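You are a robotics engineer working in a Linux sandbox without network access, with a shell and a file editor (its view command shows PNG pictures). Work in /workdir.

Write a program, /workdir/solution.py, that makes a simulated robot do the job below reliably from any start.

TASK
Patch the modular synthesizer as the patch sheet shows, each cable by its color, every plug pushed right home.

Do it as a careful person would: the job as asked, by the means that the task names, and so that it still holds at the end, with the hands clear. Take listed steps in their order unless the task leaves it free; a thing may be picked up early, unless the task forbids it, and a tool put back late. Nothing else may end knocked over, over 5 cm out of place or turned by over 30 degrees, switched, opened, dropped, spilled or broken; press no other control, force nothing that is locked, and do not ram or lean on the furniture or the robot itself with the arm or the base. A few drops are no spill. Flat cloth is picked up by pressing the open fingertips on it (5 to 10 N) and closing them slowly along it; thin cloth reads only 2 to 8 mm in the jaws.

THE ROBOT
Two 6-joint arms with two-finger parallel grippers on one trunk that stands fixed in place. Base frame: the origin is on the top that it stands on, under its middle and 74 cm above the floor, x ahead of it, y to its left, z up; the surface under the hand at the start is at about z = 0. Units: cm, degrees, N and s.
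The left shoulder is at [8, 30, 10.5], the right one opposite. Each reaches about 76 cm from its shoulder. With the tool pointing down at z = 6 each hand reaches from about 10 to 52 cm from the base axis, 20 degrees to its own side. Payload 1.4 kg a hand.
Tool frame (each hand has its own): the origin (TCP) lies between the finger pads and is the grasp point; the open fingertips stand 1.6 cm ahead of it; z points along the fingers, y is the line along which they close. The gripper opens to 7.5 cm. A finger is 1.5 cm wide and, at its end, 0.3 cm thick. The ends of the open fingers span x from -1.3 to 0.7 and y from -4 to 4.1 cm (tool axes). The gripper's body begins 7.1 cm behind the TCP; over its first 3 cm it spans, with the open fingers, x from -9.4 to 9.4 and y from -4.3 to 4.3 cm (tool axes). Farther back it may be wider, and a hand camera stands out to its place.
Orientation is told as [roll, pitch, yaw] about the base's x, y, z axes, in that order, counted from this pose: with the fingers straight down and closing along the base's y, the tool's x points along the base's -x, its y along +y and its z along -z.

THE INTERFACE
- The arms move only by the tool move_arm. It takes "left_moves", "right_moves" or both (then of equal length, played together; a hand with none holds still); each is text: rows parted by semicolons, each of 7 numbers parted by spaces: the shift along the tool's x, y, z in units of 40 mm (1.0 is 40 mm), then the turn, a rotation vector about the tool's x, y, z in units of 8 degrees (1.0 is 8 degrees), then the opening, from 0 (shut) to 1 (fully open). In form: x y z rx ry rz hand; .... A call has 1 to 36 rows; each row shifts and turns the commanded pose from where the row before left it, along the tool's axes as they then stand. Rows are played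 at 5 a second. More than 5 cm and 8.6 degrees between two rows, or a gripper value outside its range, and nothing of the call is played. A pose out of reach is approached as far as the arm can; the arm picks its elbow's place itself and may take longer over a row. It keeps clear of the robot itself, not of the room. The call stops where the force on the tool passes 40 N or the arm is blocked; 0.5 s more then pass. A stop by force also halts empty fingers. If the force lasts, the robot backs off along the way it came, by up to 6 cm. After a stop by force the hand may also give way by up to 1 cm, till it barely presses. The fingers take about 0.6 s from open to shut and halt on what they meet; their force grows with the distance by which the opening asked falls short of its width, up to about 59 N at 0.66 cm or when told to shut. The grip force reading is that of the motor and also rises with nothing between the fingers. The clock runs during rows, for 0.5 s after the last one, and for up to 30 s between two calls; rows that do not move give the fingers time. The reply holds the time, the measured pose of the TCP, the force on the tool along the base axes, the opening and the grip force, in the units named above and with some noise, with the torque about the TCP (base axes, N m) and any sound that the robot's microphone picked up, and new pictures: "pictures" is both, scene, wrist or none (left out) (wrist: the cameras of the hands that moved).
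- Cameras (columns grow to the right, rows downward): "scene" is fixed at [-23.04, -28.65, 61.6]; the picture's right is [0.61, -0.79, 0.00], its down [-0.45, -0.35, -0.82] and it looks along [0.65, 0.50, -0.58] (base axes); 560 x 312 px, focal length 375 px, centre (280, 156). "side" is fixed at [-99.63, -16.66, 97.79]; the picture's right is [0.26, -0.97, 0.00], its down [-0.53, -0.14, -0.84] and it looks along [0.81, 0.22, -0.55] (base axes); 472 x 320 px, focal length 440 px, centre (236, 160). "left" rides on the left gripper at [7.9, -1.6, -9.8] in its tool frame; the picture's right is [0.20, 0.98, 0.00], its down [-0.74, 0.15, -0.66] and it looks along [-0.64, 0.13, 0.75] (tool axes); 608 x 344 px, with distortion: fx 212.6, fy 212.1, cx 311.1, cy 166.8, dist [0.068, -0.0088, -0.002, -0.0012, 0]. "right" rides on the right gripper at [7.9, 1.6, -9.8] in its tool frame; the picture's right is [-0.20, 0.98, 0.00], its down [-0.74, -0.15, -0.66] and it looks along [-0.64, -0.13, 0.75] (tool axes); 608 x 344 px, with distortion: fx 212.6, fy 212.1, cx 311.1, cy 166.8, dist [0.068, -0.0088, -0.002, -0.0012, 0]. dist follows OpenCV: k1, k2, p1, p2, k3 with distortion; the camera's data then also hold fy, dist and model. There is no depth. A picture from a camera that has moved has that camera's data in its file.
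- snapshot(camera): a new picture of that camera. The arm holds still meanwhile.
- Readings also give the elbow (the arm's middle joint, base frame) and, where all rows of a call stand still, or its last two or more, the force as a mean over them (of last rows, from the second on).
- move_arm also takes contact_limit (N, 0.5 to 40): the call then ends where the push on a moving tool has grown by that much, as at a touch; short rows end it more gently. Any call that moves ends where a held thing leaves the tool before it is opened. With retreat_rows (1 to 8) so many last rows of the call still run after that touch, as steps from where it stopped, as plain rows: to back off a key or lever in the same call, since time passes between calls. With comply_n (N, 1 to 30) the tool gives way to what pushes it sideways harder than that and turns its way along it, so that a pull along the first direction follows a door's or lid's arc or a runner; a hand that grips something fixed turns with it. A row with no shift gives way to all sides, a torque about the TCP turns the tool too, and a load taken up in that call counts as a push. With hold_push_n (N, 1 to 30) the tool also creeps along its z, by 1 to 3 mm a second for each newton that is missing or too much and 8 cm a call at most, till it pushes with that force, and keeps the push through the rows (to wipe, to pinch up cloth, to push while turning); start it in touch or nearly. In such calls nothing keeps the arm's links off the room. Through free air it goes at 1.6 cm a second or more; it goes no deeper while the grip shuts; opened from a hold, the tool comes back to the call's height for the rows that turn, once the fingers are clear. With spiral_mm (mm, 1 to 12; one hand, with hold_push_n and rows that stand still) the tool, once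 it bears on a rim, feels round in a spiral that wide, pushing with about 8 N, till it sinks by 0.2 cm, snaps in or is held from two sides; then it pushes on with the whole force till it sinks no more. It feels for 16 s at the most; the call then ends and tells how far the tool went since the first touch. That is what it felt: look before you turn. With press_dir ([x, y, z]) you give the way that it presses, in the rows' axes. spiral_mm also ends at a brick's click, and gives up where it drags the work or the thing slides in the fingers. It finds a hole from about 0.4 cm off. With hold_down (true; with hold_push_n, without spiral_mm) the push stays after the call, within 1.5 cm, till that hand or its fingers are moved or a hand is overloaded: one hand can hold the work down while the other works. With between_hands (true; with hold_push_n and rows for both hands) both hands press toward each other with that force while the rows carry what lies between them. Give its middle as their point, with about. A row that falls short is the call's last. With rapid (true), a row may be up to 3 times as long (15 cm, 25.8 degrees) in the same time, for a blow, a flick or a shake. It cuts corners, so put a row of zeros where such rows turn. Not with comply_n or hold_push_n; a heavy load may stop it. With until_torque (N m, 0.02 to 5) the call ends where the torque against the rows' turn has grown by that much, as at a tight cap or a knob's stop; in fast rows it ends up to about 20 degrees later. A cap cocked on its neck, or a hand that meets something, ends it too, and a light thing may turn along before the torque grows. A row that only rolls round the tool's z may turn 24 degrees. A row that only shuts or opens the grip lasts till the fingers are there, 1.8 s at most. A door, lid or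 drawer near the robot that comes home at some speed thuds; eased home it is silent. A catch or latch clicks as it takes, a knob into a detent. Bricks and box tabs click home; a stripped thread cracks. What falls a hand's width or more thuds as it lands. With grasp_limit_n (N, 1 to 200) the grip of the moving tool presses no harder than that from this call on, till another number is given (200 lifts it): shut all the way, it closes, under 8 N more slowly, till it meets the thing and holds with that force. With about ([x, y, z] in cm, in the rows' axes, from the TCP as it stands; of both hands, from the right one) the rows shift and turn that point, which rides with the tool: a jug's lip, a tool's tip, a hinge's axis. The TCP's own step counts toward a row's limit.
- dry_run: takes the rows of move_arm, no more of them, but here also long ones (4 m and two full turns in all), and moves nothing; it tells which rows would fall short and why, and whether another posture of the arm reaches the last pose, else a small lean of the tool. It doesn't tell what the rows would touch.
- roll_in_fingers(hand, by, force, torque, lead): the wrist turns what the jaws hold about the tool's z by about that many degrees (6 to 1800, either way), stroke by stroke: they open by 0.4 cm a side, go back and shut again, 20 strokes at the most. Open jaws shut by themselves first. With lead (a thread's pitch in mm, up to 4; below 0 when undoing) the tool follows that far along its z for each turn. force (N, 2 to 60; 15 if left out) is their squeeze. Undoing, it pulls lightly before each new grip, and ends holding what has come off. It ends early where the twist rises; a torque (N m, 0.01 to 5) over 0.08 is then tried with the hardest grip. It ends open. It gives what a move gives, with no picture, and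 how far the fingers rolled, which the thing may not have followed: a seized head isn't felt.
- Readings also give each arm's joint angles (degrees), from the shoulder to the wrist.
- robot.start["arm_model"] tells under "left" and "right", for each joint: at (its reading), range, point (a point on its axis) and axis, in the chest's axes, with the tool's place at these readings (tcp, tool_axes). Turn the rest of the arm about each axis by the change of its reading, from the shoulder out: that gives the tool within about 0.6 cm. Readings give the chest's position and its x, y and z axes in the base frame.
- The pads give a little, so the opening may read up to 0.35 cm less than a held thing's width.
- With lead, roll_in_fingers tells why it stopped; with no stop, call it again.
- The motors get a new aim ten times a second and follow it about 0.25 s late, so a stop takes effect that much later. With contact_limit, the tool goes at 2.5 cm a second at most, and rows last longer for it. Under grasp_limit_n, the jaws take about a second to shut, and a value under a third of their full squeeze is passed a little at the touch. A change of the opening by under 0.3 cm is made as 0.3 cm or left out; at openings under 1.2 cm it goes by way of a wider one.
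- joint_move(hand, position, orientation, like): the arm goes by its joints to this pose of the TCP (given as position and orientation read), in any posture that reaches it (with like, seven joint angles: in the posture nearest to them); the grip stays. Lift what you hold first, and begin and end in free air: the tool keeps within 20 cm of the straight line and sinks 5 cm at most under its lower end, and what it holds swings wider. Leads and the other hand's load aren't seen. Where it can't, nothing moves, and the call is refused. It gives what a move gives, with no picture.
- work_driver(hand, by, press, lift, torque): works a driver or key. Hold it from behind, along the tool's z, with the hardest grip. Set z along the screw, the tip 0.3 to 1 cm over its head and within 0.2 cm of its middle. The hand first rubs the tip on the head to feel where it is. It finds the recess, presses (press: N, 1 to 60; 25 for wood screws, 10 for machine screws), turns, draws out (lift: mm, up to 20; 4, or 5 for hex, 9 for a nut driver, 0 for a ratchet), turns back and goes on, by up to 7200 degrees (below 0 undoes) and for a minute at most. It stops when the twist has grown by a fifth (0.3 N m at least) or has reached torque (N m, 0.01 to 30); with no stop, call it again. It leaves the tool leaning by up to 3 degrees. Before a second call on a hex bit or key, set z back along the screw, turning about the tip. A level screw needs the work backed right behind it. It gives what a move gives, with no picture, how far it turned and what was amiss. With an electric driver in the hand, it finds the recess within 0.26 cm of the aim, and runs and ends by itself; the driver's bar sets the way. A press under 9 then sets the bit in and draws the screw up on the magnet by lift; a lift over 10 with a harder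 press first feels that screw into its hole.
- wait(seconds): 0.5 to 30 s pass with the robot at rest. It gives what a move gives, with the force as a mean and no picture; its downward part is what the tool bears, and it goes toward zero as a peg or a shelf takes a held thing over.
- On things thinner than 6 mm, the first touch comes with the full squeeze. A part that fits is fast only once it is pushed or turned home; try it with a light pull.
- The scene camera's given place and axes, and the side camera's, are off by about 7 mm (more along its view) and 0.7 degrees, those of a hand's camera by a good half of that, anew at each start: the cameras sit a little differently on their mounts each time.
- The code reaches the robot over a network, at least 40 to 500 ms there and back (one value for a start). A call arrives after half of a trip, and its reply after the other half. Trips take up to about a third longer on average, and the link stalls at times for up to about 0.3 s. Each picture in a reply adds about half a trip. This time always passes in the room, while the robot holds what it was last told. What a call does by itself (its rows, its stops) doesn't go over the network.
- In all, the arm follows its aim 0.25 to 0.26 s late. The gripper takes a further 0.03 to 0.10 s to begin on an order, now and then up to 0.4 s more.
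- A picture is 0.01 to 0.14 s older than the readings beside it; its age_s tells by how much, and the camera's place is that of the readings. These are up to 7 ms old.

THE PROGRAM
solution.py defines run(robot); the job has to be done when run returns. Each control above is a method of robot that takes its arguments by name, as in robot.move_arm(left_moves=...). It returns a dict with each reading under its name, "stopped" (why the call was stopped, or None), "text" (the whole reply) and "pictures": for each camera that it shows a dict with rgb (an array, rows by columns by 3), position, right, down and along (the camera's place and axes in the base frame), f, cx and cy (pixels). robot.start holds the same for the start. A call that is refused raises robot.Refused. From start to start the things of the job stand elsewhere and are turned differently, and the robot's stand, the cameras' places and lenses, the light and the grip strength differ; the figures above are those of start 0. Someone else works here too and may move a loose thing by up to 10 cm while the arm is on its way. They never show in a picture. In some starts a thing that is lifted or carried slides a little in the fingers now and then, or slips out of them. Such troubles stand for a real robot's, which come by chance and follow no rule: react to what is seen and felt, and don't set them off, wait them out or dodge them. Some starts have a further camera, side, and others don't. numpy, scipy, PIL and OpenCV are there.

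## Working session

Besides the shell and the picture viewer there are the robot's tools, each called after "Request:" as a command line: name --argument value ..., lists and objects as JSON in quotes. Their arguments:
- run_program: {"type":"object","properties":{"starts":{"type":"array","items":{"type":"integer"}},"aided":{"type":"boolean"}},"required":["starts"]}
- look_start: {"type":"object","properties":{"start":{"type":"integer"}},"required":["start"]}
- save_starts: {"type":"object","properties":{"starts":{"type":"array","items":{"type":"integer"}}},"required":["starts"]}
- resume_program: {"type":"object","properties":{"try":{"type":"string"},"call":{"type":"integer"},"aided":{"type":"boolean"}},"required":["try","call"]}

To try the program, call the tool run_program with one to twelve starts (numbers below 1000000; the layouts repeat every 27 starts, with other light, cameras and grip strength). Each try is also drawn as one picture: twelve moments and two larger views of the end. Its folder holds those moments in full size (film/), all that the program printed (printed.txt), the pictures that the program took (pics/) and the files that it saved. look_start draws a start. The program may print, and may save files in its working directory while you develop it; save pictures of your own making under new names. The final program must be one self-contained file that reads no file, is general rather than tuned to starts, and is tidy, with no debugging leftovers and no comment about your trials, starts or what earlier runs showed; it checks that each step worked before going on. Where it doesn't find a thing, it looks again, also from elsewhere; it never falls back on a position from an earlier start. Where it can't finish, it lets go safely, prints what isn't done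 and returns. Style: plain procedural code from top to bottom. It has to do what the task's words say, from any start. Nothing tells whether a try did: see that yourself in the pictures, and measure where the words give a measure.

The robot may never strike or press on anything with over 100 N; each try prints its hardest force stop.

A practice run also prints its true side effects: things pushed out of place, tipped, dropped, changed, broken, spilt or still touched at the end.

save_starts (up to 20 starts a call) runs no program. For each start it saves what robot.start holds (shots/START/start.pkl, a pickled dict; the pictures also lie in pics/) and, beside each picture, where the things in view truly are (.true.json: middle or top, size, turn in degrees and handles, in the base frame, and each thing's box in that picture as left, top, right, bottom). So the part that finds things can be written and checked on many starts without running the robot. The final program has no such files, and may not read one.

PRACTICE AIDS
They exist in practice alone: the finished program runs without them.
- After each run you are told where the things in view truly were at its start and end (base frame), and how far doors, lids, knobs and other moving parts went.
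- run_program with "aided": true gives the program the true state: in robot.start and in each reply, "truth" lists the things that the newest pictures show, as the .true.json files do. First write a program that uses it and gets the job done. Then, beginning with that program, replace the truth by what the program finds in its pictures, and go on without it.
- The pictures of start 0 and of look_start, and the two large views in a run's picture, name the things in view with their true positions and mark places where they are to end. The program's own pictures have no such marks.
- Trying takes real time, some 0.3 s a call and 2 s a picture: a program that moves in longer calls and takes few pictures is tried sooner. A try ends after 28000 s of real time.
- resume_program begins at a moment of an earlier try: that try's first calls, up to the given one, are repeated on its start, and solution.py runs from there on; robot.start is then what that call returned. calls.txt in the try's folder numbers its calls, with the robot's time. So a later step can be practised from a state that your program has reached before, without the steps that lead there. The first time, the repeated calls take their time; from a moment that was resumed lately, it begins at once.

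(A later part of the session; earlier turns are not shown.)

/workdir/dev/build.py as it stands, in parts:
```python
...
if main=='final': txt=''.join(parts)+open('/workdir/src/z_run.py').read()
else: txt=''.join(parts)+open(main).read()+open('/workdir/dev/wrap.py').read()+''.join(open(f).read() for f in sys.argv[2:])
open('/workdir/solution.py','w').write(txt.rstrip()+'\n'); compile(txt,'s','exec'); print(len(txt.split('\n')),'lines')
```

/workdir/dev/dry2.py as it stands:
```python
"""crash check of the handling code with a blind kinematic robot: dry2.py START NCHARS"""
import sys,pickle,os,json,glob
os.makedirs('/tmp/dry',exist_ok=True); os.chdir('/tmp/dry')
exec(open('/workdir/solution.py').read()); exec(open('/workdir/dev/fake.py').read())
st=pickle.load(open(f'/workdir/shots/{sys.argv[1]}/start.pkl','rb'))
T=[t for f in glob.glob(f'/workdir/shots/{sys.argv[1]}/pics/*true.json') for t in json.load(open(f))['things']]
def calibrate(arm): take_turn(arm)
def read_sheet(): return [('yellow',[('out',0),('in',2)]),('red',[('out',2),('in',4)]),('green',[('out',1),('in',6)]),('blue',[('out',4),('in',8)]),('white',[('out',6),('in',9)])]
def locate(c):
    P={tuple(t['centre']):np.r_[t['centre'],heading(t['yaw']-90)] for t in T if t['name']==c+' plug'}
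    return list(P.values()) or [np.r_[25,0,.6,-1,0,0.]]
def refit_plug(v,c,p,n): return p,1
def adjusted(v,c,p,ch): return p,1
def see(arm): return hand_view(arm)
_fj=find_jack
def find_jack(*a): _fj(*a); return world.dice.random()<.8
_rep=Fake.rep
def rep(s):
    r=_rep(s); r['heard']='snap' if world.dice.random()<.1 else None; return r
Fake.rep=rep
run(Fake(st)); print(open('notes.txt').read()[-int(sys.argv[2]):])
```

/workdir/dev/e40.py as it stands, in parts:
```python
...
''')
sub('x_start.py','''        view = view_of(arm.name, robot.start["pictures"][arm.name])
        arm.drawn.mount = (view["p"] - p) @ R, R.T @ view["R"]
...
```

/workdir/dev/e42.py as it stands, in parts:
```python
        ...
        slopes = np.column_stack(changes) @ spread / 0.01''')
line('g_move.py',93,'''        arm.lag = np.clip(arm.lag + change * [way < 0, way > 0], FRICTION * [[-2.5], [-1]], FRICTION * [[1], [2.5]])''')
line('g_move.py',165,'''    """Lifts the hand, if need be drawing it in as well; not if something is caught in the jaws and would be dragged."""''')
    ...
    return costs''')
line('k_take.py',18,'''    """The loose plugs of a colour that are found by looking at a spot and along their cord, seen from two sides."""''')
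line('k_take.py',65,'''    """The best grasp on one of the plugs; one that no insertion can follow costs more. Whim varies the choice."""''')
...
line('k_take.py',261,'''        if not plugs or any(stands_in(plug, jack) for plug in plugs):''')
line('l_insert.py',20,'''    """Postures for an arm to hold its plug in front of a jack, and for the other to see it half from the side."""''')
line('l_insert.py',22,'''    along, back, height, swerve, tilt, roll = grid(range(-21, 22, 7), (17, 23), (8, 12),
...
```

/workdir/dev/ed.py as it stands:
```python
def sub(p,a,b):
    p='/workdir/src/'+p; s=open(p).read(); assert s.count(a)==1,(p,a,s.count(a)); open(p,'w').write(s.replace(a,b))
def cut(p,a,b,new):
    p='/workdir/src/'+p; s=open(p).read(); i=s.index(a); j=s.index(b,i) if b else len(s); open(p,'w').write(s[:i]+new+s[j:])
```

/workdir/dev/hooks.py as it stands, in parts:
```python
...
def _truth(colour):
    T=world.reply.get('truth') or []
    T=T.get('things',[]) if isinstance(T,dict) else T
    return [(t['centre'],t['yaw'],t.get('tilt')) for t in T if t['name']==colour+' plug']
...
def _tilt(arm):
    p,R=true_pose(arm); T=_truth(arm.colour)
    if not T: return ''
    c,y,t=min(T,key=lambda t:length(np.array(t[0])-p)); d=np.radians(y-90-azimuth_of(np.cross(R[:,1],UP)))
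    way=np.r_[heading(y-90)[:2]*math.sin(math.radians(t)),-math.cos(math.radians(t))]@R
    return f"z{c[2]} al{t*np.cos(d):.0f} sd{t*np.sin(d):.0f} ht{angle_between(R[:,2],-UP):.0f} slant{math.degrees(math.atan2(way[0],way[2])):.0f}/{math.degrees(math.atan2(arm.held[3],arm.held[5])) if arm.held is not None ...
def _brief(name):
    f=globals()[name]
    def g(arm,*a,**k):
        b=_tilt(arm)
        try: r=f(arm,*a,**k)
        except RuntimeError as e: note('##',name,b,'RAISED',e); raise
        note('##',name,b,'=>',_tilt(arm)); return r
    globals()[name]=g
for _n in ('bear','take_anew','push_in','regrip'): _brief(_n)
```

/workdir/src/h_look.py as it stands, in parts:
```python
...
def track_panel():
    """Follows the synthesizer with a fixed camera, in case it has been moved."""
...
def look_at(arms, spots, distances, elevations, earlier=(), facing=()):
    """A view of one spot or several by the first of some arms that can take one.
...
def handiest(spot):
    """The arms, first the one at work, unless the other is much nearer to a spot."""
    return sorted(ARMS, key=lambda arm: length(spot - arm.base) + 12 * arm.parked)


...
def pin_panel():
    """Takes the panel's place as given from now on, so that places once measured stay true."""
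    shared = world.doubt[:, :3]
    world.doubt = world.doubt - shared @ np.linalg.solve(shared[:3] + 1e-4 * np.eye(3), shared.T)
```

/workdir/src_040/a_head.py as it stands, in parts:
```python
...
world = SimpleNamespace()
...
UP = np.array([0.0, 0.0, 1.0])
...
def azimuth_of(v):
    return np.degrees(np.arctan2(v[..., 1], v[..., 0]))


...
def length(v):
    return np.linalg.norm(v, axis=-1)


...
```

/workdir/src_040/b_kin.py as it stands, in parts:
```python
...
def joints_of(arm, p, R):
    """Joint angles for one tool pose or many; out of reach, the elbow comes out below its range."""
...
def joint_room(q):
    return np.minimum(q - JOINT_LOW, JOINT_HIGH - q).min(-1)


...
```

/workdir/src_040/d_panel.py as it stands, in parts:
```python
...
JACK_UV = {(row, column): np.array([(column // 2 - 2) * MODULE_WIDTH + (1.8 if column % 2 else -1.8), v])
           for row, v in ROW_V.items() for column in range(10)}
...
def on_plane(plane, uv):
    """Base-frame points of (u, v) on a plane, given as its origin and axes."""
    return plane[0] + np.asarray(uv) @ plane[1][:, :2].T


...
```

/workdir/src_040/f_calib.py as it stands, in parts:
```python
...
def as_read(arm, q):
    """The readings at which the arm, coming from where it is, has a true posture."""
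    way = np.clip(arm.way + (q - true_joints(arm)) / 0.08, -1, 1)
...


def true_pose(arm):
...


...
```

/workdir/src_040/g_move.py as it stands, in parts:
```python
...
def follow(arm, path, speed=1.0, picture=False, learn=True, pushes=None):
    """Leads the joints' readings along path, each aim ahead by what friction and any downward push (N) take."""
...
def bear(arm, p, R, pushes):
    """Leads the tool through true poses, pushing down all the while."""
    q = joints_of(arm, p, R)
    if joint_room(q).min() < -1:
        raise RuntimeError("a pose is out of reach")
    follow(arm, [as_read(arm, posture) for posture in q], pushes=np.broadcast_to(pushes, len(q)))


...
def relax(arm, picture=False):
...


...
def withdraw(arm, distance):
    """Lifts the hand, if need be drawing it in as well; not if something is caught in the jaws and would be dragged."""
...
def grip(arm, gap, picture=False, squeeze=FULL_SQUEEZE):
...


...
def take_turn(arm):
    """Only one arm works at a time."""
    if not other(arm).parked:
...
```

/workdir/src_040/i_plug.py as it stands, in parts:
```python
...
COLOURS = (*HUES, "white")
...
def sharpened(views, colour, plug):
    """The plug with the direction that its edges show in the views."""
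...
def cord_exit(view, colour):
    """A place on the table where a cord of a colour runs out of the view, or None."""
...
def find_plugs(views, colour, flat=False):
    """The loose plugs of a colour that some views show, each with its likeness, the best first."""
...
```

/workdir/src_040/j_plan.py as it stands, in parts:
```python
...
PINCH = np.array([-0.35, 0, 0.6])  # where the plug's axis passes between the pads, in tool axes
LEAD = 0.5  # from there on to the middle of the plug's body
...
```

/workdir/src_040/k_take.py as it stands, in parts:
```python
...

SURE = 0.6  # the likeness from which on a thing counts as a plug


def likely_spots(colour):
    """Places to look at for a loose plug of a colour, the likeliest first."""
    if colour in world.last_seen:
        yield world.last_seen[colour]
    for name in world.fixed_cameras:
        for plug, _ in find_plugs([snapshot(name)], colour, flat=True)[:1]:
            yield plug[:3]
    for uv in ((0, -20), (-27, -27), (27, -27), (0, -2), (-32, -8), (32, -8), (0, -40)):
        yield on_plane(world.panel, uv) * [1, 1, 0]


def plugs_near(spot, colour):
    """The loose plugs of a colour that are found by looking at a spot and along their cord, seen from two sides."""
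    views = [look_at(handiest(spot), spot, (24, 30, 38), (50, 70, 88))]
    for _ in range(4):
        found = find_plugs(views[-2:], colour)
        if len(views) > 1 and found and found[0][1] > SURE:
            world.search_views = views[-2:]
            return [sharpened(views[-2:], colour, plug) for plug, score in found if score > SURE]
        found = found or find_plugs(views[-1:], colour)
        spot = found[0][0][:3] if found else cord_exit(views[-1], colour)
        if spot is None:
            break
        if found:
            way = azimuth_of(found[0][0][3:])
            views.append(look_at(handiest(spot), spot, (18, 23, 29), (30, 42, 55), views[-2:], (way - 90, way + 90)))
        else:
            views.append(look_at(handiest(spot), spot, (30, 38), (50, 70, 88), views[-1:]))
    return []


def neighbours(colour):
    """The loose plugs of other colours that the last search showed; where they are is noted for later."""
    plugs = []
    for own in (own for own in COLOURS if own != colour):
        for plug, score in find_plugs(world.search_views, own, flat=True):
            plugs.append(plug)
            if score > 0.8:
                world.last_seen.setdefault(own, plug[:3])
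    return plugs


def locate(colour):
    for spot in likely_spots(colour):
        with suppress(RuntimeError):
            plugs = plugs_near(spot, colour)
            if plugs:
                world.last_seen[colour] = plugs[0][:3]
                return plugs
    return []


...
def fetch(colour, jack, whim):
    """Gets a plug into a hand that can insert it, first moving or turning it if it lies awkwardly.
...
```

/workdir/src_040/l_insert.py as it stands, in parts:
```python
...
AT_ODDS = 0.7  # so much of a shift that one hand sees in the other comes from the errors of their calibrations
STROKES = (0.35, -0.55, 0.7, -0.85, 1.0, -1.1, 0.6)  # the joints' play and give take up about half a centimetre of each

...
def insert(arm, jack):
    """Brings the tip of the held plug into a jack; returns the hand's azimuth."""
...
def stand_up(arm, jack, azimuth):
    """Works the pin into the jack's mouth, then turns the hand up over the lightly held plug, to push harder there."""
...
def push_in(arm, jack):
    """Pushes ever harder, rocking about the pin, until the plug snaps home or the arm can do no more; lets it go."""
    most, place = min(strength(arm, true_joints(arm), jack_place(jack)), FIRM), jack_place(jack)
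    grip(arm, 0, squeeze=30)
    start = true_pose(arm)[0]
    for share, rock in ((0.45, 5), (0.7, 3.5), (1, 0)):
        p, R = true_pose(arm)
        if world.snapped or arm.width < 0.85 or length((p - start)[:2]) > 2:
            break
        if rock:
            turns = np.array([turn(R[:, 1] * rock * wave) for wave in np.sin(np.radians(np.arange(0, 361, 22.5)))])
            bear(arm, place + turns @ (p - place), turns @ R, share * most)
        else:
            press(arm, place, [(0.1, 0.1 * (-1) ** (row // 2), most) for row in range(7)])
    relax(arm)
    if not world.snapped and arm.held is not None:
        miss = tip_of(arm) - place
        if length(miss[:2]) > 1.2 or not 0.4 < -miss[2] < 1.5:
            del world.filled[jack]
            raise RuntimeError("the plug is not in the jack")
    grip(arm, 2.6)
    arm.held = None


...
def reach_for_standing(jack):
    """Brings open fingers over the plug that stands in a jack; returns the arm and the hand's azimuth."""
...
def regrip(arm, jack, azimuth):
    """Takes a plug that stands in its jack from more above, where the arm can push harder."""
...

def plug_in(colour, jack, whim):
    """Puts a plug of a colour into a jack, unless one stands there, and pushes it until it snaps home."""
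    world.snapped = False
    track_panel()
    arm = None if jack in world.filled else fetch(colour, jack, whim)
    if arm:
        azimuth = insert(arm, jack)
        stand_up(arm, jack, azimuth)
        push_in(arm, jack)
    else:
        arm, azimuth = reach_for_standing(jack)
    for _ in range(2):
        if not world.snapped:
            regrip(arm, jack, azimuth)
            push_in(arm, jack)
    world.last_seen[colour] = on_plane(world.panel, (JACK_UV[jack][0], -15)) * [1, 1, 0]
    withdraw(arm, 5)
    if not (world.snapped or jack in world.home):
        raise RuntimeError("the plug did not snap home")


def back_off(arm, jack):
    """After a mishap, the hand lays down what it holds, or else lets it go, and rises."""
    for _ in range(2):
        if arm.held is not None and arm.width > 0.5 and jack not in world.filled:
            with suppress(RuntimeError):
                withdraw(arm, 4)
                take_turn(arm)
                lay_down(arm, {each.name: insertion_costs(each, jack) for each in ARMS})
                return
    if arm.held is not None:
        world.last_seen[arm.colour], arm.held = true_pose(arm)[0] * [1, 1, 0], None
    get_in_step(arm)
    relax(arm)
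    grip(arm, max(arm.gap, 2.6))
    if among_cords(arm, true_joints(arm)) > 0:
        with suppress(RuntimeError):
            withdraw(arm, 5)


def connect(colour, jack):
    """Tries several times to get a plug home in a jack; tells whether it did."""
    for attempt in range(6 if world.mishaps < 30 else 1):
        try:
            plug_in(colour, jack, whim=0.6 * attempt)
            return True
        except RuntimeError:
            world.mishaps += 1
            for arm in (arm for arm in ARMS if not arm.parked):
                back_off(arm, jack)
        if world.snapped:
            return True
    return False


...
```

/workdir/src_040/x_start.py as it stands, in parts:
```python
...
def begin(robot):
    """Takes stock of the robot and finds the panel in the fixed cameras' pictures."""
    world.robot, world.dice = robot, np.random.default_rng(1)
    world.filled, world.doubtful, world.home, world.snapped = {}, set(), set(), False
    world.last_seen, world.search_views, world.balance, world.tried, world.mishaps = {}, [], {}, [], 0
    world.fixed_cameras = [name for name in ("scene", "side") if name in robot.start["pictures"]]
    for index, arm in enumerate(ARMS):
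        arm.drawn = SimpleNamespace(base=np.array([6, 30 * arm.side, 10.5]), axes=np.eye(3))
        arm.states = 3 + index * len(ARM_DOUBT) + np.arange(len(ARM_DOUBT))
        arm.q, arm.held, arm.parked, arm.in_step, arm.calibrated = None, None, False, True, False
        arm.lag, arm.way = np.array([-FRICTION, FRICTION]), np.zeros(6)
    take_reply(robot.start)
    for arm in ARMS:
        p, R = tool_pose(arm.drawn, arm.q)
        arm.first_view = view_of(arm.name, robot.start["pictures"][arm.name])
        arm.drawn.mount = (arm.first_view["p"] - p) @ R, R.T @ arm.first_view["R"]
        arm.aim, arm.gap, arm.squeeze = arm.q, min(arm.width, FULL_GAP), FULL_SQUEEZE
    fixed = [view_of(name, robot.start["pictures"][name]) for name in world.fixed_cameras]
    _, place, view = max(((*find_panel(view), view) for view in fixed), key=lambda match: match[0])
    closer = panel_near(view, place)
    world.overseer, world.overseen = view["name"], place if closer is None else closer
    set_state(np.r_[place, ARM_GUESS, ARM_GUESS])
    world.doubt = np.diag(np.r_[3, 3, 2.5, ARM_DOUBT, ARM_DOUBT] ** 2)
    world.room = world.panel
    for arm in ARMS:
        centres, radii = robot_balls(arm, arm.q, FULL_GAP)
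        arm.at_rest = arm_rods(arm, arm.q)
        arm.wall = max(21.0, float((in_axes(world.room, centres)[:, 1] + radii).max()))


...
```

```bash
cd /workdir && cat > /tmp/e41.py <<'EOF'
import sys; sys.path.insert(0,'/workdir/dev')
from ed import sub, cut
sub('g_move.py', '''    """Leads the tool through true poses, pushing down all the while."""
    q = joints_of(arm, p, R)
    if joint_room(q).min() < -1:
        raise RuntimeError("a pose is out of reach")
    follow(arm, [as_read(arm, posture) for posture in q], pushes=np.broadcast_to(pushes, len(q)))
''', '''    """Leads the tool through true poses, as far as it can reach them, pushing down all the while."""
    q = joints_of(arm, p, R)
    fit = joint_room(q) > -1
    if not fit.any():
        raise RuntimeError("a pose is out of reach")
    follow(arm, [as_read(arm, posture) for posture in q[fit]], pushes=np.broadcast_to(pushes, len(q))[fit])
''')
cut('k_take.py','SURE = 0.6','\n\n\ndef likely_spots','''SURE = 0.6  # the likeness from which on a thing counts as a plug
LIKELY = 0.42  # that of a plug that touches its twin, or of a loop of cord''')
cut('k_take.py','def plugs_near','def locate','''def plugs_near(spot, colour):
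    """The loose plugs of a colour that are found by looking at a spot and along their cord, seen from two sides.

    A plug that fits only fairly counts if two pairs of views agree on it.
    """
    views, before = [look_at(handiest(spot), spot, (24, 30, 38), (50, 70, 88))], []
    for _ in range(4):
        found = find_plugs(views[-2:], colour)
        if len(views) > 1 and found:
            best, top = found[0]
            agreed = any(length(plug[:3] - best[:3]) < 0.5 and plug[3:] @ best[3:] > 0.94 for plug, _ in before)
            if top > (LIKELY if agreed else SURE):
                least, world.search_views = min(SURE, 0.8 * top), views[-2:]
                world.vague = [plug for plug, score in found if LIKELY < score <= least]
                return [sharpened(views[-2:], colour, plug) for plug, score in found if score > least]
            before = found
        found = found or find_plugs(views[-1:], colour)
        spot = found[0][0][:3] if found else cord_exit(views[-1], colour)
        if spot is None:
            break
        if found:
            way = azimuth_of(found[0][0][3:])
            views.append(look_at(handiest(spot), spot, (18, 23, 29), (30, 42, 55), views[-2:], (way - 90, way + 90)))
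        else:
            views.append(look_at(handiest(spot), spot, (30, 38), (50, 70, 88), views[-1:]))
    return []


def neighbours(colour):
    """What else the last search showed of loose plugs; where those of other colours are is noted for later."""
    plugs = list(world.vague)
    for own in (own for own in COLOURS if own != colour):
        for plug, score in find_plugs(world.search_views, own, flat=True):
            plugs.append(plug)
            if score > 0.8:
                world.last_seen.setdefault(own, plug[:3])
    return plugs


''')
sub('x_start.py','''    world.last_seen, world.search_views, world.balance, world.tried, world.mishaps = {}, [], {}, [], 0
''','''    world.last_seen, world.search_views, world.vague, world.balance, world.tried, world.mishaps = {}, [], [], {}, [], 0
''')
sub('l_insert.py','''    for share, rock in ((0.45, 5), (0.7, 3.5), (1, 0)):
        p, R = true_pose(arm)
        if world.snapped or arm.width < 0.85 or length((p - start)[:2]) > 2:
            break
''','''    for share, rock in ((0.45, 5), (0.7, 3.5), (1, 0), (0.9, 3), (1.4, 0)):
        p, R = true_pose(arm)
        if world.snapped or not arm.in_step or arm.width < 0.85 or length((p - start)[:2]) > 2:
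            break
''')
sub('l_insert.py','''(row // 2), most) for row in range(7)])''','''(row // 2), min(share * most, HARDEST)) for row in range(7)])''')
sub('l_insert.py','''STROKES = ''','''HARDEST = 35  # N
STROKES = ''')
cut('l_insert.py','def plug_in','def back_off','''def pull_out(arm, jack, azimuth):
    """Draws a plug that will not go home out of its jack, for a new beginning."""
    regrip(arm, jack, azimuth)
    p, R = true_pose(arm)
    bear(arm, p + UP * np.linspace(0.3, 3, 10)[:, None], R, -6)
    relax(arm)
    if true_pose(arm)[0][2] - p[2] > 1.8:
        arm.held, arm.colour, arm.taken_towards = np.r_[PINCH - LEAD * R[2], -R[2]], world.filled.pop(jack), azimuth


def plug_in(colour, jack, whim):
    """Puts a plug of a colour into a jack, unless one stands there, and pushes it until it snaps home."""
    world.snapped = False
    track_panel()
    stood = jack in world.filled
    arm = None if stood else fetch(colour, jack, whim)
    if arm:
        azimuth = insert(arm, jack)
        stand_up(arm, jack, azimuth)
        push_in(arm, jack)
    else:
        arm, azimuth = reach_for_standing(jack)
    for _ in range(2):
        if not world.snapped:
            regrip(arm, jack, azimuth)
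            push_in(arm, jack)
    world.last_seen[colour] = on_plane(world.panel, (JACK_UV[jack][0], -15)) * [1, 1, 0]
    if not (world.snapped or jack in world.home):
        if stood:
            pull_out(arm, jack, azimuth)
        raise RuntimeError("the plug did not snap home")
    withdraw(arm, 5)


''')
sub('l_insert.py','range(6 if world.mishaps < 30 else 1)','range(8 if world.mishaps < 30 else 1)')
s=open('/workdir/dev/hooks.py').read()
s=s.replace("p,R=true_pose(arm); T=_truth(arm.colour)\n    if not T","p,R=true_pose(arm); T=[t for c in COLOURS for t in _truth(c) if length(np.array(t[0])-p)<4] if arm.held is None else _truth(arm.colour)\n    if not T")
s=s.replace("for _n in ('bear','take_anew','push_in','regrip'): _brief(_n)","for _n in ('bear','take_anew','push_in','regrip','pull_out'): _brief(_n)")
open('/workdir/dev/hooks.py','w').write(s)
EOF
python3 /tmp/e41.py && awk 'length>120{print FILENAME": "FNR}' src/*.py; ls dev/*.py | tr '\n' ' '; cat dev/build.py; grep -n "arm.colour" src/*.py | grep -v "^src/k_take\|^src/l_insert"
```

```text
dev/at.py dev/base.py dev/build.py dev/chk.py dev/dry.py dev/dry2.py dev/e1.py dev/e10.py dev/e11.py dev/e12.py dev/e2.py dev/e3.py dev/e4.py dev/e40.py dev/e41.py dev/e42.py dev/e5.py dev/e6.py dev/e7.py dev/e8.py dev/e9.py dev/ed.py dev/fake.py dev/fing.py dev/geo.py dev/geo2.py dev/hooks.py dev/kin.py dev/lay.py dev/lib.py dev/mont.py dev/pics.py dev/pk.py dev/s.py dev/sheet.py dev/shows.py dev/sm.py dev/stiff.py dev/t1.py dev/t10.py dev/t11.py dev/t12.py dev/t13.py dev/t14.py dev/t15.py dev/t16.py dev/t17.py dev/t18.py dev/t19.py dev/t2.py dev/t20.py dev/t21.py dev/t22.py dev/t23.py dev/t24.py dev/t25.py dev/t26.py dev/t27.py dev/t28.py dev/t29.py dev/t3.py dev/t30.py dev/t31.py dev/t32.py dev/t33.py dev/t34.py dev/t35.py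 dev/t4.py dev/t40.py dev/t5.py dev/t50.py dev/t51.py dev/t52.py dev/t53.py dev/t54.py dev/t55.py dev/t56.py dev/t57.py dev/t58.py dev/t59.py dev/t6.py dev/t60.py dev/t61.py dev/t62.py dev/t63.py dev/t64.py dev/t65.py dev/t66.py dev/t67.py dev/t68.py dev/t69.py dev/t7.py dev/t70.py dev/t71.py dev/t72.py dev/t73.py dev/t74.py dev/t75.py dev/t76.py dev/t77.py dev/t78.py dev/t79.py dev/t8.py dev/t80.py dev/t81.py dev/t82.py dev/t9.py dev/tp.py dev/tr.py dev/wrap.py dev/wv.py dev/wv2.py dev/x1.py dev/x2.py dev/x3.py dev/x4.py dev/z1.py import sys,glob
parts=[open(f).read() for f in sorted(glob.glob('/workdir/src/[a-y]_*.py'))]
main=sys.argv[1] if len(sys.argv)>1 else 'final'
if main=='final': txt=''.join(parts)+open('/workdir/src/z_run.py').read()
else: txt=''.join(parts)+open(main).read()+open('/workdir/dev/wrap.py').read()+''.join(open(f).read() for f in sys.argv[2:])
open('/workdir/solution.py','w').write(txt.rstrip()+'\n'); compile(txt,'s','exec'); print(len(txt.split('\n')),'lines')
src/e_room.py:112:    (p, R), end = tool_pose(arm, q), tether(arm.colour)
src/e_room.py:147:    if arm.held is not None and tether(arm.colour) is not None:
src/e_room.py:148:        depth = np.maximum(depth, 5 * (length(p - tether(arm.colour)) - 24))
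```

```bash
cd /workdir && python3 - <<'EOF'
import sys; sys.path.insert(0,'/workdir/dev')
from ed import sub, cut
sub('l_insert.py','if true_pose(arm)[0][2] - p[2] > 1.8:','if true_pose(arm)[0][2] - p[2] > 1.8 and arm.width > 0.85:')
EOF
cat dev/wrap.py | head -70; cat dev/x4.py; grep -n "JACK_UV =" -A3 src/d_panel.py; cat dev/nn.sh; ls runs | tail -14
```

```text
# ======== dev wrapper
import pickle as _pk, time as _tm, traceback as _tb, os as _os
np.set_printoptions(suppress=True, precision=2, linewidth=200)
_LOG = []
_OUT = [None]
_BASE = [0]
def note(*a):
    if _OUT[0] is None: _OUT[0] = open('notes.txt', 'w')
    print(f'[{sum(1 for e in _LOG if e[0] == "call")+_BASE[0]} t{world.reply.get("clock",0):.0f}]', *a, file=_OUT[0], flush=True)
def keep(tag, **k): _LOG.append(('keep', tag, k))
class _Proxy:
    def __init__(s, r): s.r = r; s.start = r.start; s.Refused = r.Refused; _LOG.append(('start', r.start))
    def __getattr__(s, n):
        def f(**k):
            try: r = getattr(s.r, n)(**k)
            except s.r.Refused as e:
                _LOG.append(('call', n, k, {'refused': str(e)})); note('REFUSED', n, e); raise
            c = dict(r); c['pictures'] = {a: {x: y for x, y in p.items() if x != 'rgb'} for a, p in r.get('pictures', {}).items()}
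            if 'truth' in c: c['truth'] = [{x: t.get(x) for x in ('name', 'centre', 'yaw', 'tilt')} for t in c['truth'] if 'plug' in t['name'] or 'synth' in t['name']]
            c['text'] = c.get('text', '')[:0]
            _LOG.append(('call', n, k, c))
            if r.get('stopped') or 'out of reach' in r.get('text',''): note('STOP', r['stopped'], [l for l in r['text'].split('\n') if 'out of reach' in l])
            if r.get('heard'): note('heard', r['heard'])
            return r
        return f
def dump(): _pk.dump(_LOG, open('log.pkl', 'wb'))
_run = run
def run(robot):
    t = _tm.process_time()
    try: _run(_Proxy(robot))
    except Exception:
        note(_tb.format_exc()); print('CRASH', _tb.format_exc()[-150:])
    dump(); print('cpu', round(_tm.process_time() - t), 'calls', sum(1 for e in _LOG if e[0] == 'call'))
def T(): return max(_truth('yellow'),key=lambda t:t[0][2])
def run(robot):
    arm,colour,jack=restore(robot,'024_start5',12)
    place = jack_place(jack)
    azimuths = insertions(arm, arm.held, jack)[0]
    azimuth = azimuths[travel(arm, joints_of(arm, *upright_pose(arm.held, place + UP * 4.5, azimuths)), picture=True)]
    check_held(arm, colour)
    d,e=heading(azimuth),heading(azimuth+90)
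    def hover(target):
        follow(arm, line_to(arm, *upright_pose(arm.held, target + UP * HOVER, azimuth)), speed=0.3,picture=True); see(arm)
        for k in range(3):
            tip = tip_of(arm); fall = shoulder_way(arm, tip); miss = target + fall * HOVER / fall[2] - tip
            if length((miss - fall * miss[2] / fall[2])) > 0.07 or abs(miss[2]) > 0.3: nudge(arm, tip, miss)
    def rel(): t=tip_of(arm)-place; return np.array([t@d,t@e,t[2]])
    for k,(al,ac) in enumerate(((0.7,0),(-0.22,0.25),(-0.22,-0.25),(-0.1,0.1),(-0.35,0.1))):
        hover(place+al*d+ac*e); note('EXP',k,'hover',rel(),T(),arm.lag.ravel())
        t0=tip_of(arm); q0=arm.q.copy(); qt=true_joints(arm); base=at_ease(arm,q0); J=np.eye(6)
        def aim(F): return joint_torques(arm,qt,t0,F)/STIFFNESS
        down=J[1]*(np.ptp(arm.lag[:,1])/2+(t0[2]-PANEL_HEIGHT+0.4)/-shoulder_way(arm,t0)[2])
        t=unit(np.cross(UP,t0-arm.base)); per=np.radians(length((t0-arm.base)[:2]))
        play(arm,[base+down*s+aim(-0.7*UP) for s in (.6,.8,1,1)]); note('   s down',rel(),T())
        play(arm,[base+down+aim(-2.5*UP)]*2); note('   s load',rel(),T())
        for a in (0.2,-0.3,0.45,-0.6,0.75,-0.9,0.3):
            play(arm,[base+down+aim(-2.5*UP+np.sign(a)*t)+J[0]*(np.sign(a)*np.ptp(arm.lag[:,0])/2+a/per)]*2); note('   F',a,rel(),T())
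        play(arm,[base+down+aim(-f*UP) for f in (2.5,5,6,6,6)]); note('   s 6N',rel(),T())
        press(arm,tip_of(arm),[(0,0,0)],picture=True); see(arm); note('   end',rel(),T()); get_in_step(arm)
        press(arm,tip_of(arm),[(0,0,4)]*2+[(0,0,0)]) if rel()[2]<-0.2 else 0
        lower(arm, tip_of(arm), -1.5); note('   s up',rel(),T())
8:JACK_UV = {(row, column): np.array([(column // 2 - 2) * MODULE_WIDTH + (1.8 if column % 2 else -1.8), v])
9-           for row, v in ROW_V.items() for column in range(10)}
10-ART_SPAN = np.array([22.0, 8.0])
11-ART_STEP = 0.04
#!/bin/bash
# nn.sh RUN a b pattern width
awk -v a=$2 -v b=$3 '{n=$1; gsub(/[^0-9]/,"",n); if (n+0>=a && n+0<=b) print}' runs/$1/notes.txt | grep -E "$4" | cut -c1-${5:-170}
039_start41
039_start42
040_start54
040_start55
040_start58
040_start59
040_start61
040_start67
040_start72
040_start73
040_start76
040_start78
040_start79
040_start80
```

```bash
cd /workdir && cat > dev/x5.py <<'EOF'
def run(robot):
    global push_in
    begin(robot)
    for arm in sorted(ARMS, key=lambda arm: -length(arm.base - world.panel[0])):
        calibrate(arm)
    pin_panel()
    real, count = push_in, [0]
    def weak(arm, jack):
        count[0] += 1
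        if count[0] > 5: return real(arm, jack)
        relax(arm); grip(arm, 2.6); arm.held = None
    push_in = weak
    print(connect('white', ('in', 9)))
    print(connect('white', ('out', 6)))
    for arm in ARMS: take_turn(arm)
EOF
python3 dev/build.py dev/x5.py dev/hooks.py && python3 dev/dry2.py 73 400
```

```text
2172 linesTraceback (most recent call last):
  File "/workdir/dev/dry2.py", line 5, in <module>
    st=pickle.load(open(f'/workdir/shots/{sys.argv[1]}/start.pkl','rb'))
                   ~~~~^^^^^^^^^^^^^^^^^^^^^^^^^^^^^^^^^^^^^^^^^^^^^^^^
FileNotFoundError: [Errno 2] No such file or directory: '/workdir/shots/73/start.pkl'
```

```bash
cd /workdir && ls shots | tr '\n' ' '; python3 dev/dry2.py 19 400
```

```text
0 1 10 11 12 13 14 15 16 17 18 19 2 20 21 22 23 24 25 26 27 28 29 3 30 31 32 33 34 35 36 37 38 39 4 5 6 7 8 9 True
True
cpu 2 calls 79
 snap
[69 t154] set_down [right [ 47.1  -16.75   5.  ] 18.00] -> [ 45.81 -17.17   2.32] rel [-1.36  1.   -2.68]  []
[69 t154] find_jack [right [out 6] 18.00] -> False
[69 t154] insert [right [out 6]] -> 18.00
[71 t160] ## bear  => 
[73 t164] ## bear  => 
[77 t168] plug_in [white [out 6]] -> None
[77 t168] connect [white [out 6]] -> True
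[78 t174] park [right] -> None
[79 t176] park [left] -> None
```

Request:
run_program --starts '[73,72,55]' --aided true

```text
start 73: the program ran to its end; ended at 1126 s after 412 calls; force stops 0; side effects: none; picture: runs/041_start73/film.png
truly, at the start (base frame, cm): yellow patch cable middle [25.1, 1.7, 0.4]; yellow plug middle [18.1, -7.2, 0.6], turned -26.0 degrees; yellow plug middle [21.5, -9.0, 0.6], turned -31.0 degrees; red patch cable middle [8.9, 3.5, 0.3]; red plug middle [5.3, -6.5, 0.6], turned -25.0 degrees; red plug middle [8.8, -8.1, 0.6], turned -25.0 degrees; green patch cable middle [24.6, 8.7, 0.3]; green plug middle [12.1, 6.0, 0.6], turned -72.0 degrees; green plug middle [12.8, 4.3, 0.6], turned -75.0 degrees; blue patch cable middle [67.7, -42.3, 0.3]; blue plug middle [56.7, -45.3, 0.6], turned -65.0 degrees; blue plug middle [58.3, -48.7, 0.6], turned -65.0 degrees; white patch cable middle [52.3, -35.2, 0.3]; white plug middle [41.1, -37.2, 0.6], turned -70.0 degrees; white plug middle [42.4, -40.8, 0.6], turned -70.0 degrees; modular synthesizer middle [46.8, -10.6, 3.2], turned -49.0 degrees
truly, at the end (base frame, cm): yellow patch cable middle [25.1, 1.7, 0.4]; yellow plug middle [18.1, -7.2, 0.6], turned -26.0 degrees; yellow plug middle [21.5, -9.0, 0.6], turned -31.0 degrees; red patch cable middle [8.9, 3.5, 0.3]; red plug middle [5.3, -6.5, 0.6], turned -25.0 degrees; red plug middle [8.8, -8.1, 0.6], turned -25.0 degrees; green patch cable middle [24.6, 8.7, 0.3]; green plug middle [12.1, 6.0, 0.6], turned -72.0 degrees; green plug middle [12.8, 4.3, 0.6], turned -75.0 degrees; blue patch cable middle [67.7, -42.3, 0.3]; blue plug middle [56.7, -45.3, 0.6], turned -65.0 degrees; blue plug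 middle [58.3, -48.7, 0.6], turned -65.0 degrees; white patch cable middle [58.0, -31.4, 3.7]; white plug middle [46.4, -39.0, 0.6], turned -24.0 degrees
True
False
cpu 47 calls 412

start 72: the program ran to its end; ended at 480 s after 179 calls; force stops 0; side effects: none; picture: runs/041_start72/film.png
truly, at the start (base frame, cm): yellow patch cable middle [34.2, 18.9, 0.3]; red patch cable middle [47.0, 29.2, 0.4]; red plug middle [38.4, 36.7, 0.6], turned -117.0 degrees; red plug middle [36.2, 32.8, 0.6], turned -121.0 degrees; green patch cable middle [43.3, 29.0, 0.4]; green plug middle [30.6, 27.4, 0.6], turned -74.0 degrees; green plug middle [31.6, 23.8, 0.6], turned -75.0 degrees; blue patch cable middle [53.2, -47.0, 0.3]; blue plug middle [42.2, -44.1, 0.6], turned -95.0 degrees; blue plug middle [41.9, -47.9, 0.6], turned -95.0 degrees; white patch cable middle [33.0, -32.6, 0.3]; white plug middle [24.2, -25.5, 0.6], turned -120.0 degrees; white plug middle [22.3, -28.7, 0.6], turned -120.0 degrees; modular synthesizer middle [49.0, -5.3, 3.2], turned -89.0 degrees; patch sheet middle [66.2, -4.9, 13.3], turned -89.0 degrees
truly, at the end (base frame, cm): yellow patch cable middle [34.2, 18.9, 0.3]; red patch cable middle [47.0, 29.2, 0.4]; green patch cable middle [43.3, 29.0, 0.4]; blue patch cable middle [53.2, -47.0, 0.3]; blue plug middle [42.2, -44.1, 0.6], turned -95.0 degrees; blue plug middle [41.9, -47.9, 0.6], turned -95.0 degrees; white patch cable middle [44.7, -19.1, 6.7]; white plug middle [44.8, -11.2, 6.2], turned 179.0 degrees; white plug middle [48.8, -22.3, 6.2], turned -147.0 degrees
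True
True
cpu 16 calls 179

start 55: the program ran to its end; ended at 430 s after 168 calls; force stops 0; side effects: none; picture: runs/041_start55/film.png
truly, at the start (base frame, cm): yellow patch cable middle [26.5, -0.1, 0.3]; yellow plug middle [20.2, -7.6, 0.6], turned -55.0 degrees; yellow plug middle [22.4, -10.7, 0.6], turned -55.0 degrees; red patch cable middle [23.9, 24.1, 0.3]; red plug middle [13.5, 19.7, 0.6], turned -57.0 degrees; red plug middle [15.5, 16.5, 0.6], turned -57.0 degrees; green patch cable middle [19.3, -2.0, 0.3]; green plug middle [10.0, -10.0, 0.6], turned -53.0 degrees; green plug middle [12.3, -13.0, 0.6], turned -53.0 degrees; blue patch cable middle [46.9, -31.0, 0.3]; blue plug middle [41.4, -41.0, 0.6], turned -19.0 degrees; blue plug middle [45.0, -42.2, 0.6], turned -19.0 degrees; white patch cable middle [65.8, -22.9, 0.3]; white plug middle [58.8, -32.0, 0.6], turned -22.0 degrees; white plug middle [62.3, -33.4, 0.6], turned -22.0 degrees; modular synthesizer middle [46.5, -9.4, 3.2], turned -39.0 degrees
truly, at the end (base frame, cm): yellow patch cable middle [26.5, -0.1, 0.3]; yellow plug middle [20.2, -7.6, 0.6], turned -55.0 degrees; yellow plug middle [22.4, -10.7, 0.6], turned -55.0 degrees; red patch cable middle [23.9, 24.1, 0.3]; red plug middle [13.5, 19.7, 0.6], turned -57.0 degrees; red plug middle [15.5, 16.5, 0.6], turned -57.0 degrees; green patch cable middle [19.3, -2.0, 0.3]; green plug middle [10.0, -10.0, 0.6], turned -53.0 degrees; green plug middle [12.3, -13.0, 0.6], turned -53.0 degrees; blue patch cable middle [46.6, -31.0, 0.3]; blue plug middle [41.4, -41.0, 0.6], turned -19.0 degrees; blue plug middle [44.9, -42.3, 0.6], turned -16.0 degrees; white patch cable middle [56.9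, -13.2, 7.9]; white plug middle [59.5, -20.4, 6.2], turned -29.0 degrees; white plug middle [48.4, -16.4, 6.2], turned 119.0 degrees
True
True
cpu 17 calls 168
```

```bash
cd /workdir; for s in 72 55; do echo == $s; dev/nn.sh 041_start$s 0 999 'RAISED|STOP|pull_out|lay_down|heard|\] connect|push_in [a-z]' 170; done; echo == 73; dev/nn.sh 041_start73 0 999 'RAISED|STOP|pull_out|lay_down|heard|\] connect|push_in [a-z]' 170 | head -60
```

```text
== 72
[66 t186] plug_in [white [in 9]] RAISED the plug did not snap home
[86 t216] ## pull_out z6.7 al-0 sd-0 ht24 slant24/0 w2.58 F0 g0 => z12.0 al-5 sd-0 ht29 slant34/24 w1.08 F-1 g53
[86 t216] plug_in [white [in 9]] RAISED the plug did not snap home
[91 t229] lay_down [right dict] -> None [ 36.5 -44.5   0.6] [([41.1, -20.2, 3.2], -172.0, 58), ([34.9, -43.2, 0.9], -36.0, 71)]
[127 t329] heard snap
[129 t336] ## push_in z6.7 al-2 sd4 ht14 slant16/14 w1.12 F1 g14 => z6.2 al-0 sd1 ht13 slant14/0 w2.58 F0 g0
[130 t339] connect [white [in 9]] -> True
[174 t462] heard snap
[176 t469] ## push_in z6.7 al2 sd4 ht15 slant12/15 w1.12 F-2 g13 => z6.2 al1 sd2 ht13 slant12/0 w2.58 F-1 g0
[177 t472] connect [white [out 6]] -> True
== 55
[61 t153] plug_in [white [in 9]] RAISED the plug did not snap home
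[81 t183] ## pull_out z6.7 al-1 sd0 ht34 slant35/0 w2.56 F-0 g0 => z12.1 al-4 sd2 ht38 slant43/34 w1.06 F0 g57
[81 t183] plug_in [white [in 9]] RAISED the plug did not snap home
[86 t196] lay_down [right dict] -> None [ 16.5 -14.5   0.6] [([17.3, -15.3, 0.9], -112.0, 71), ([49.7, -32.3, 0.7], 63.0, 87)]
[121 t292] heard snap
[123 t299] ## push_in z6.7 al-3 sd-1 ht35 slant37/35 w1.12 F-6 g14 => z6.2 al-1 sd-0 ht35 slant36/0 w2.62 F4 g0
[124 t302] connect [white [in 9]] -> True
[163 t413] heard snap
[165 t420] ## push_in z6.7 al4 sd1 ht24 slant20/24 w1.12 F-1 g14 => z6.2 al1 sd0 ht23 slant22/0 w2.59 F-0 g0
[166 t422] connect [white [out 6]] -> True
== 73
[60 t152] plug_in [white [in 9]] RAISED the plug did not snap home
[80 t183] ## pull_out z6.7 al-0 sd0 ht29 slant29/0 w2.57 F1 g0 => z11.4 al-4 sd1 ht34 slant37/29 w1.09 F1 g56
[80 t183] plug_in [white [in 9]] RAISED the plug did not snap home
[85 t196] lay_down [right dict] -> None [ 21.5 -14.5   0.6] [([21.8, -15.9, 0.9], -82.0, 71), ([49.2, -34.9, 0.6], 44.0, 90)]
[114 t274] heard snap
[116 t282] ## push_in z6.7 al-4 sd2 ht30 slant33/30 w1.12 F-1 g14 => z6.2 al-1 sd0 ht29 slant29/0 w2.61 F-1 g0
[117 t284] connect [white [in 9]] -> True
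[137 t339] close_on [right [ 46.79 -39.35   0.6   -0.04  -1.     0.  ] True] RAISED the grip is too near an end of the plug
[137 t339] ## take_anew z4.4 al-90 sd1 ht9 slant99/90 w1.09 F1 g56 RAISED the grip is too near an end of the plug
[137 t339] plug_in [white [out 6]] RAISED the grip is too near an end of the plug
[173 t439] close_on [right [ 46.16 -38.99   0.6   -0.11  -0.99   0.  ] True] RAISED the grip is too near an end of the plug
[173 t439] ## take_anew z12.8 al-10 sd-26 ht70 slant83/72 w1.09 F0 g56 RAISED the grip is too near an end of the plug
[173 t439] insert [right [out 6]] RAISED the grip is too near an end of the plug
[173 t439] plug_in [white [out 6]] RAISED the grip is too near an end of the plug
[184 t463] close_on [right [ 46.39 -39.24   0.6   -0.58  -0.81   0.  ] True] RAISED the grip is too near an end of the plug
[184 t463] take [<right s56 t34 c5.9 [ 46.38 -39.28   0.6   -0.58  -0.82   0.  ]> white] RAISED the grip is too near an end of the plug
[184 t463] plug_in [white [out 6]] RAISED the grip is too near an end of the plug
[231 t594] close_on [right [ 43.52 -38.49   0.6   -0.3   -0.95   0.  ] True] RAISED the grip is too near an end of the plug
[231 t594] ## take_anew z12.9 al-24 sd-14 ht70 slant99/74 w1.09 F0 g57 RAISED the grip is too near an end of the plug
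[231 t594] insert [right [out 6]] RAISED the grip is too near an end of the plug
[231 t594] plug_in [white [out 6]] RAISED the grip is too near an end of the plug
[252 t642] close_on [right [ 37.65 -36.9    0.6   -0.57  -0.82   0.  ] True] RAISED the grip is too near an end of the plug
[252 t642] ## take_anew z4.4 al-90 sd-1 ht40 slant130/130 w1.09 F-0 g56 RAISED the grip is too near an end of the plug
[252 t642] plug_in [white [out 6]] RAISED the grip is too near an end of the plug
[327 t882] close_on [right [ 46.37 -38.74   0.6   -0.04  -1.     0.  ] True] RAISED the grip is too near an end of the plug
[327 t882] ## take_anew z12.3 al-28 sd-7 ht70 slant100/77 w1.09 F-1 g56 RAISED the grip is too near an end of the plug
[327 t882] insert [right [out 6]] RAISED the grip is too near an end of the plug
[327 t882] plug_in [white [out 6]] RAISED the grip is too near an end of the plug
[394 t1083] insert [right [out 6]] RAISED the plug did not find the jack
[394 t1083] plug_in [white [out 6]] RAISED the plug did not find the jack
[399 t1094] lay_down [right dict] -> None [ 44.  -44.5   0.6] [([46.4, -42.2, 0.6], -14.0, 90)]
[407 t1113] close_on [right [ 47.71 -40.94   0.6   -0.23  -0.97   0.  ] True] RAISED the fingers did not close on the plug's body
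[407 t1113] take [<right s90 t23 c5.0 [ 47.63 -41.36   0.6   -0.23  -0.97   0.  ]> white] RAISED the fingers did not close on the plug's body
[407 t1113] plug_in [white [out 6]] RAISED the fingers did not close on the plug's body
[410 t1118] connect [white [out 6]] -> False
```

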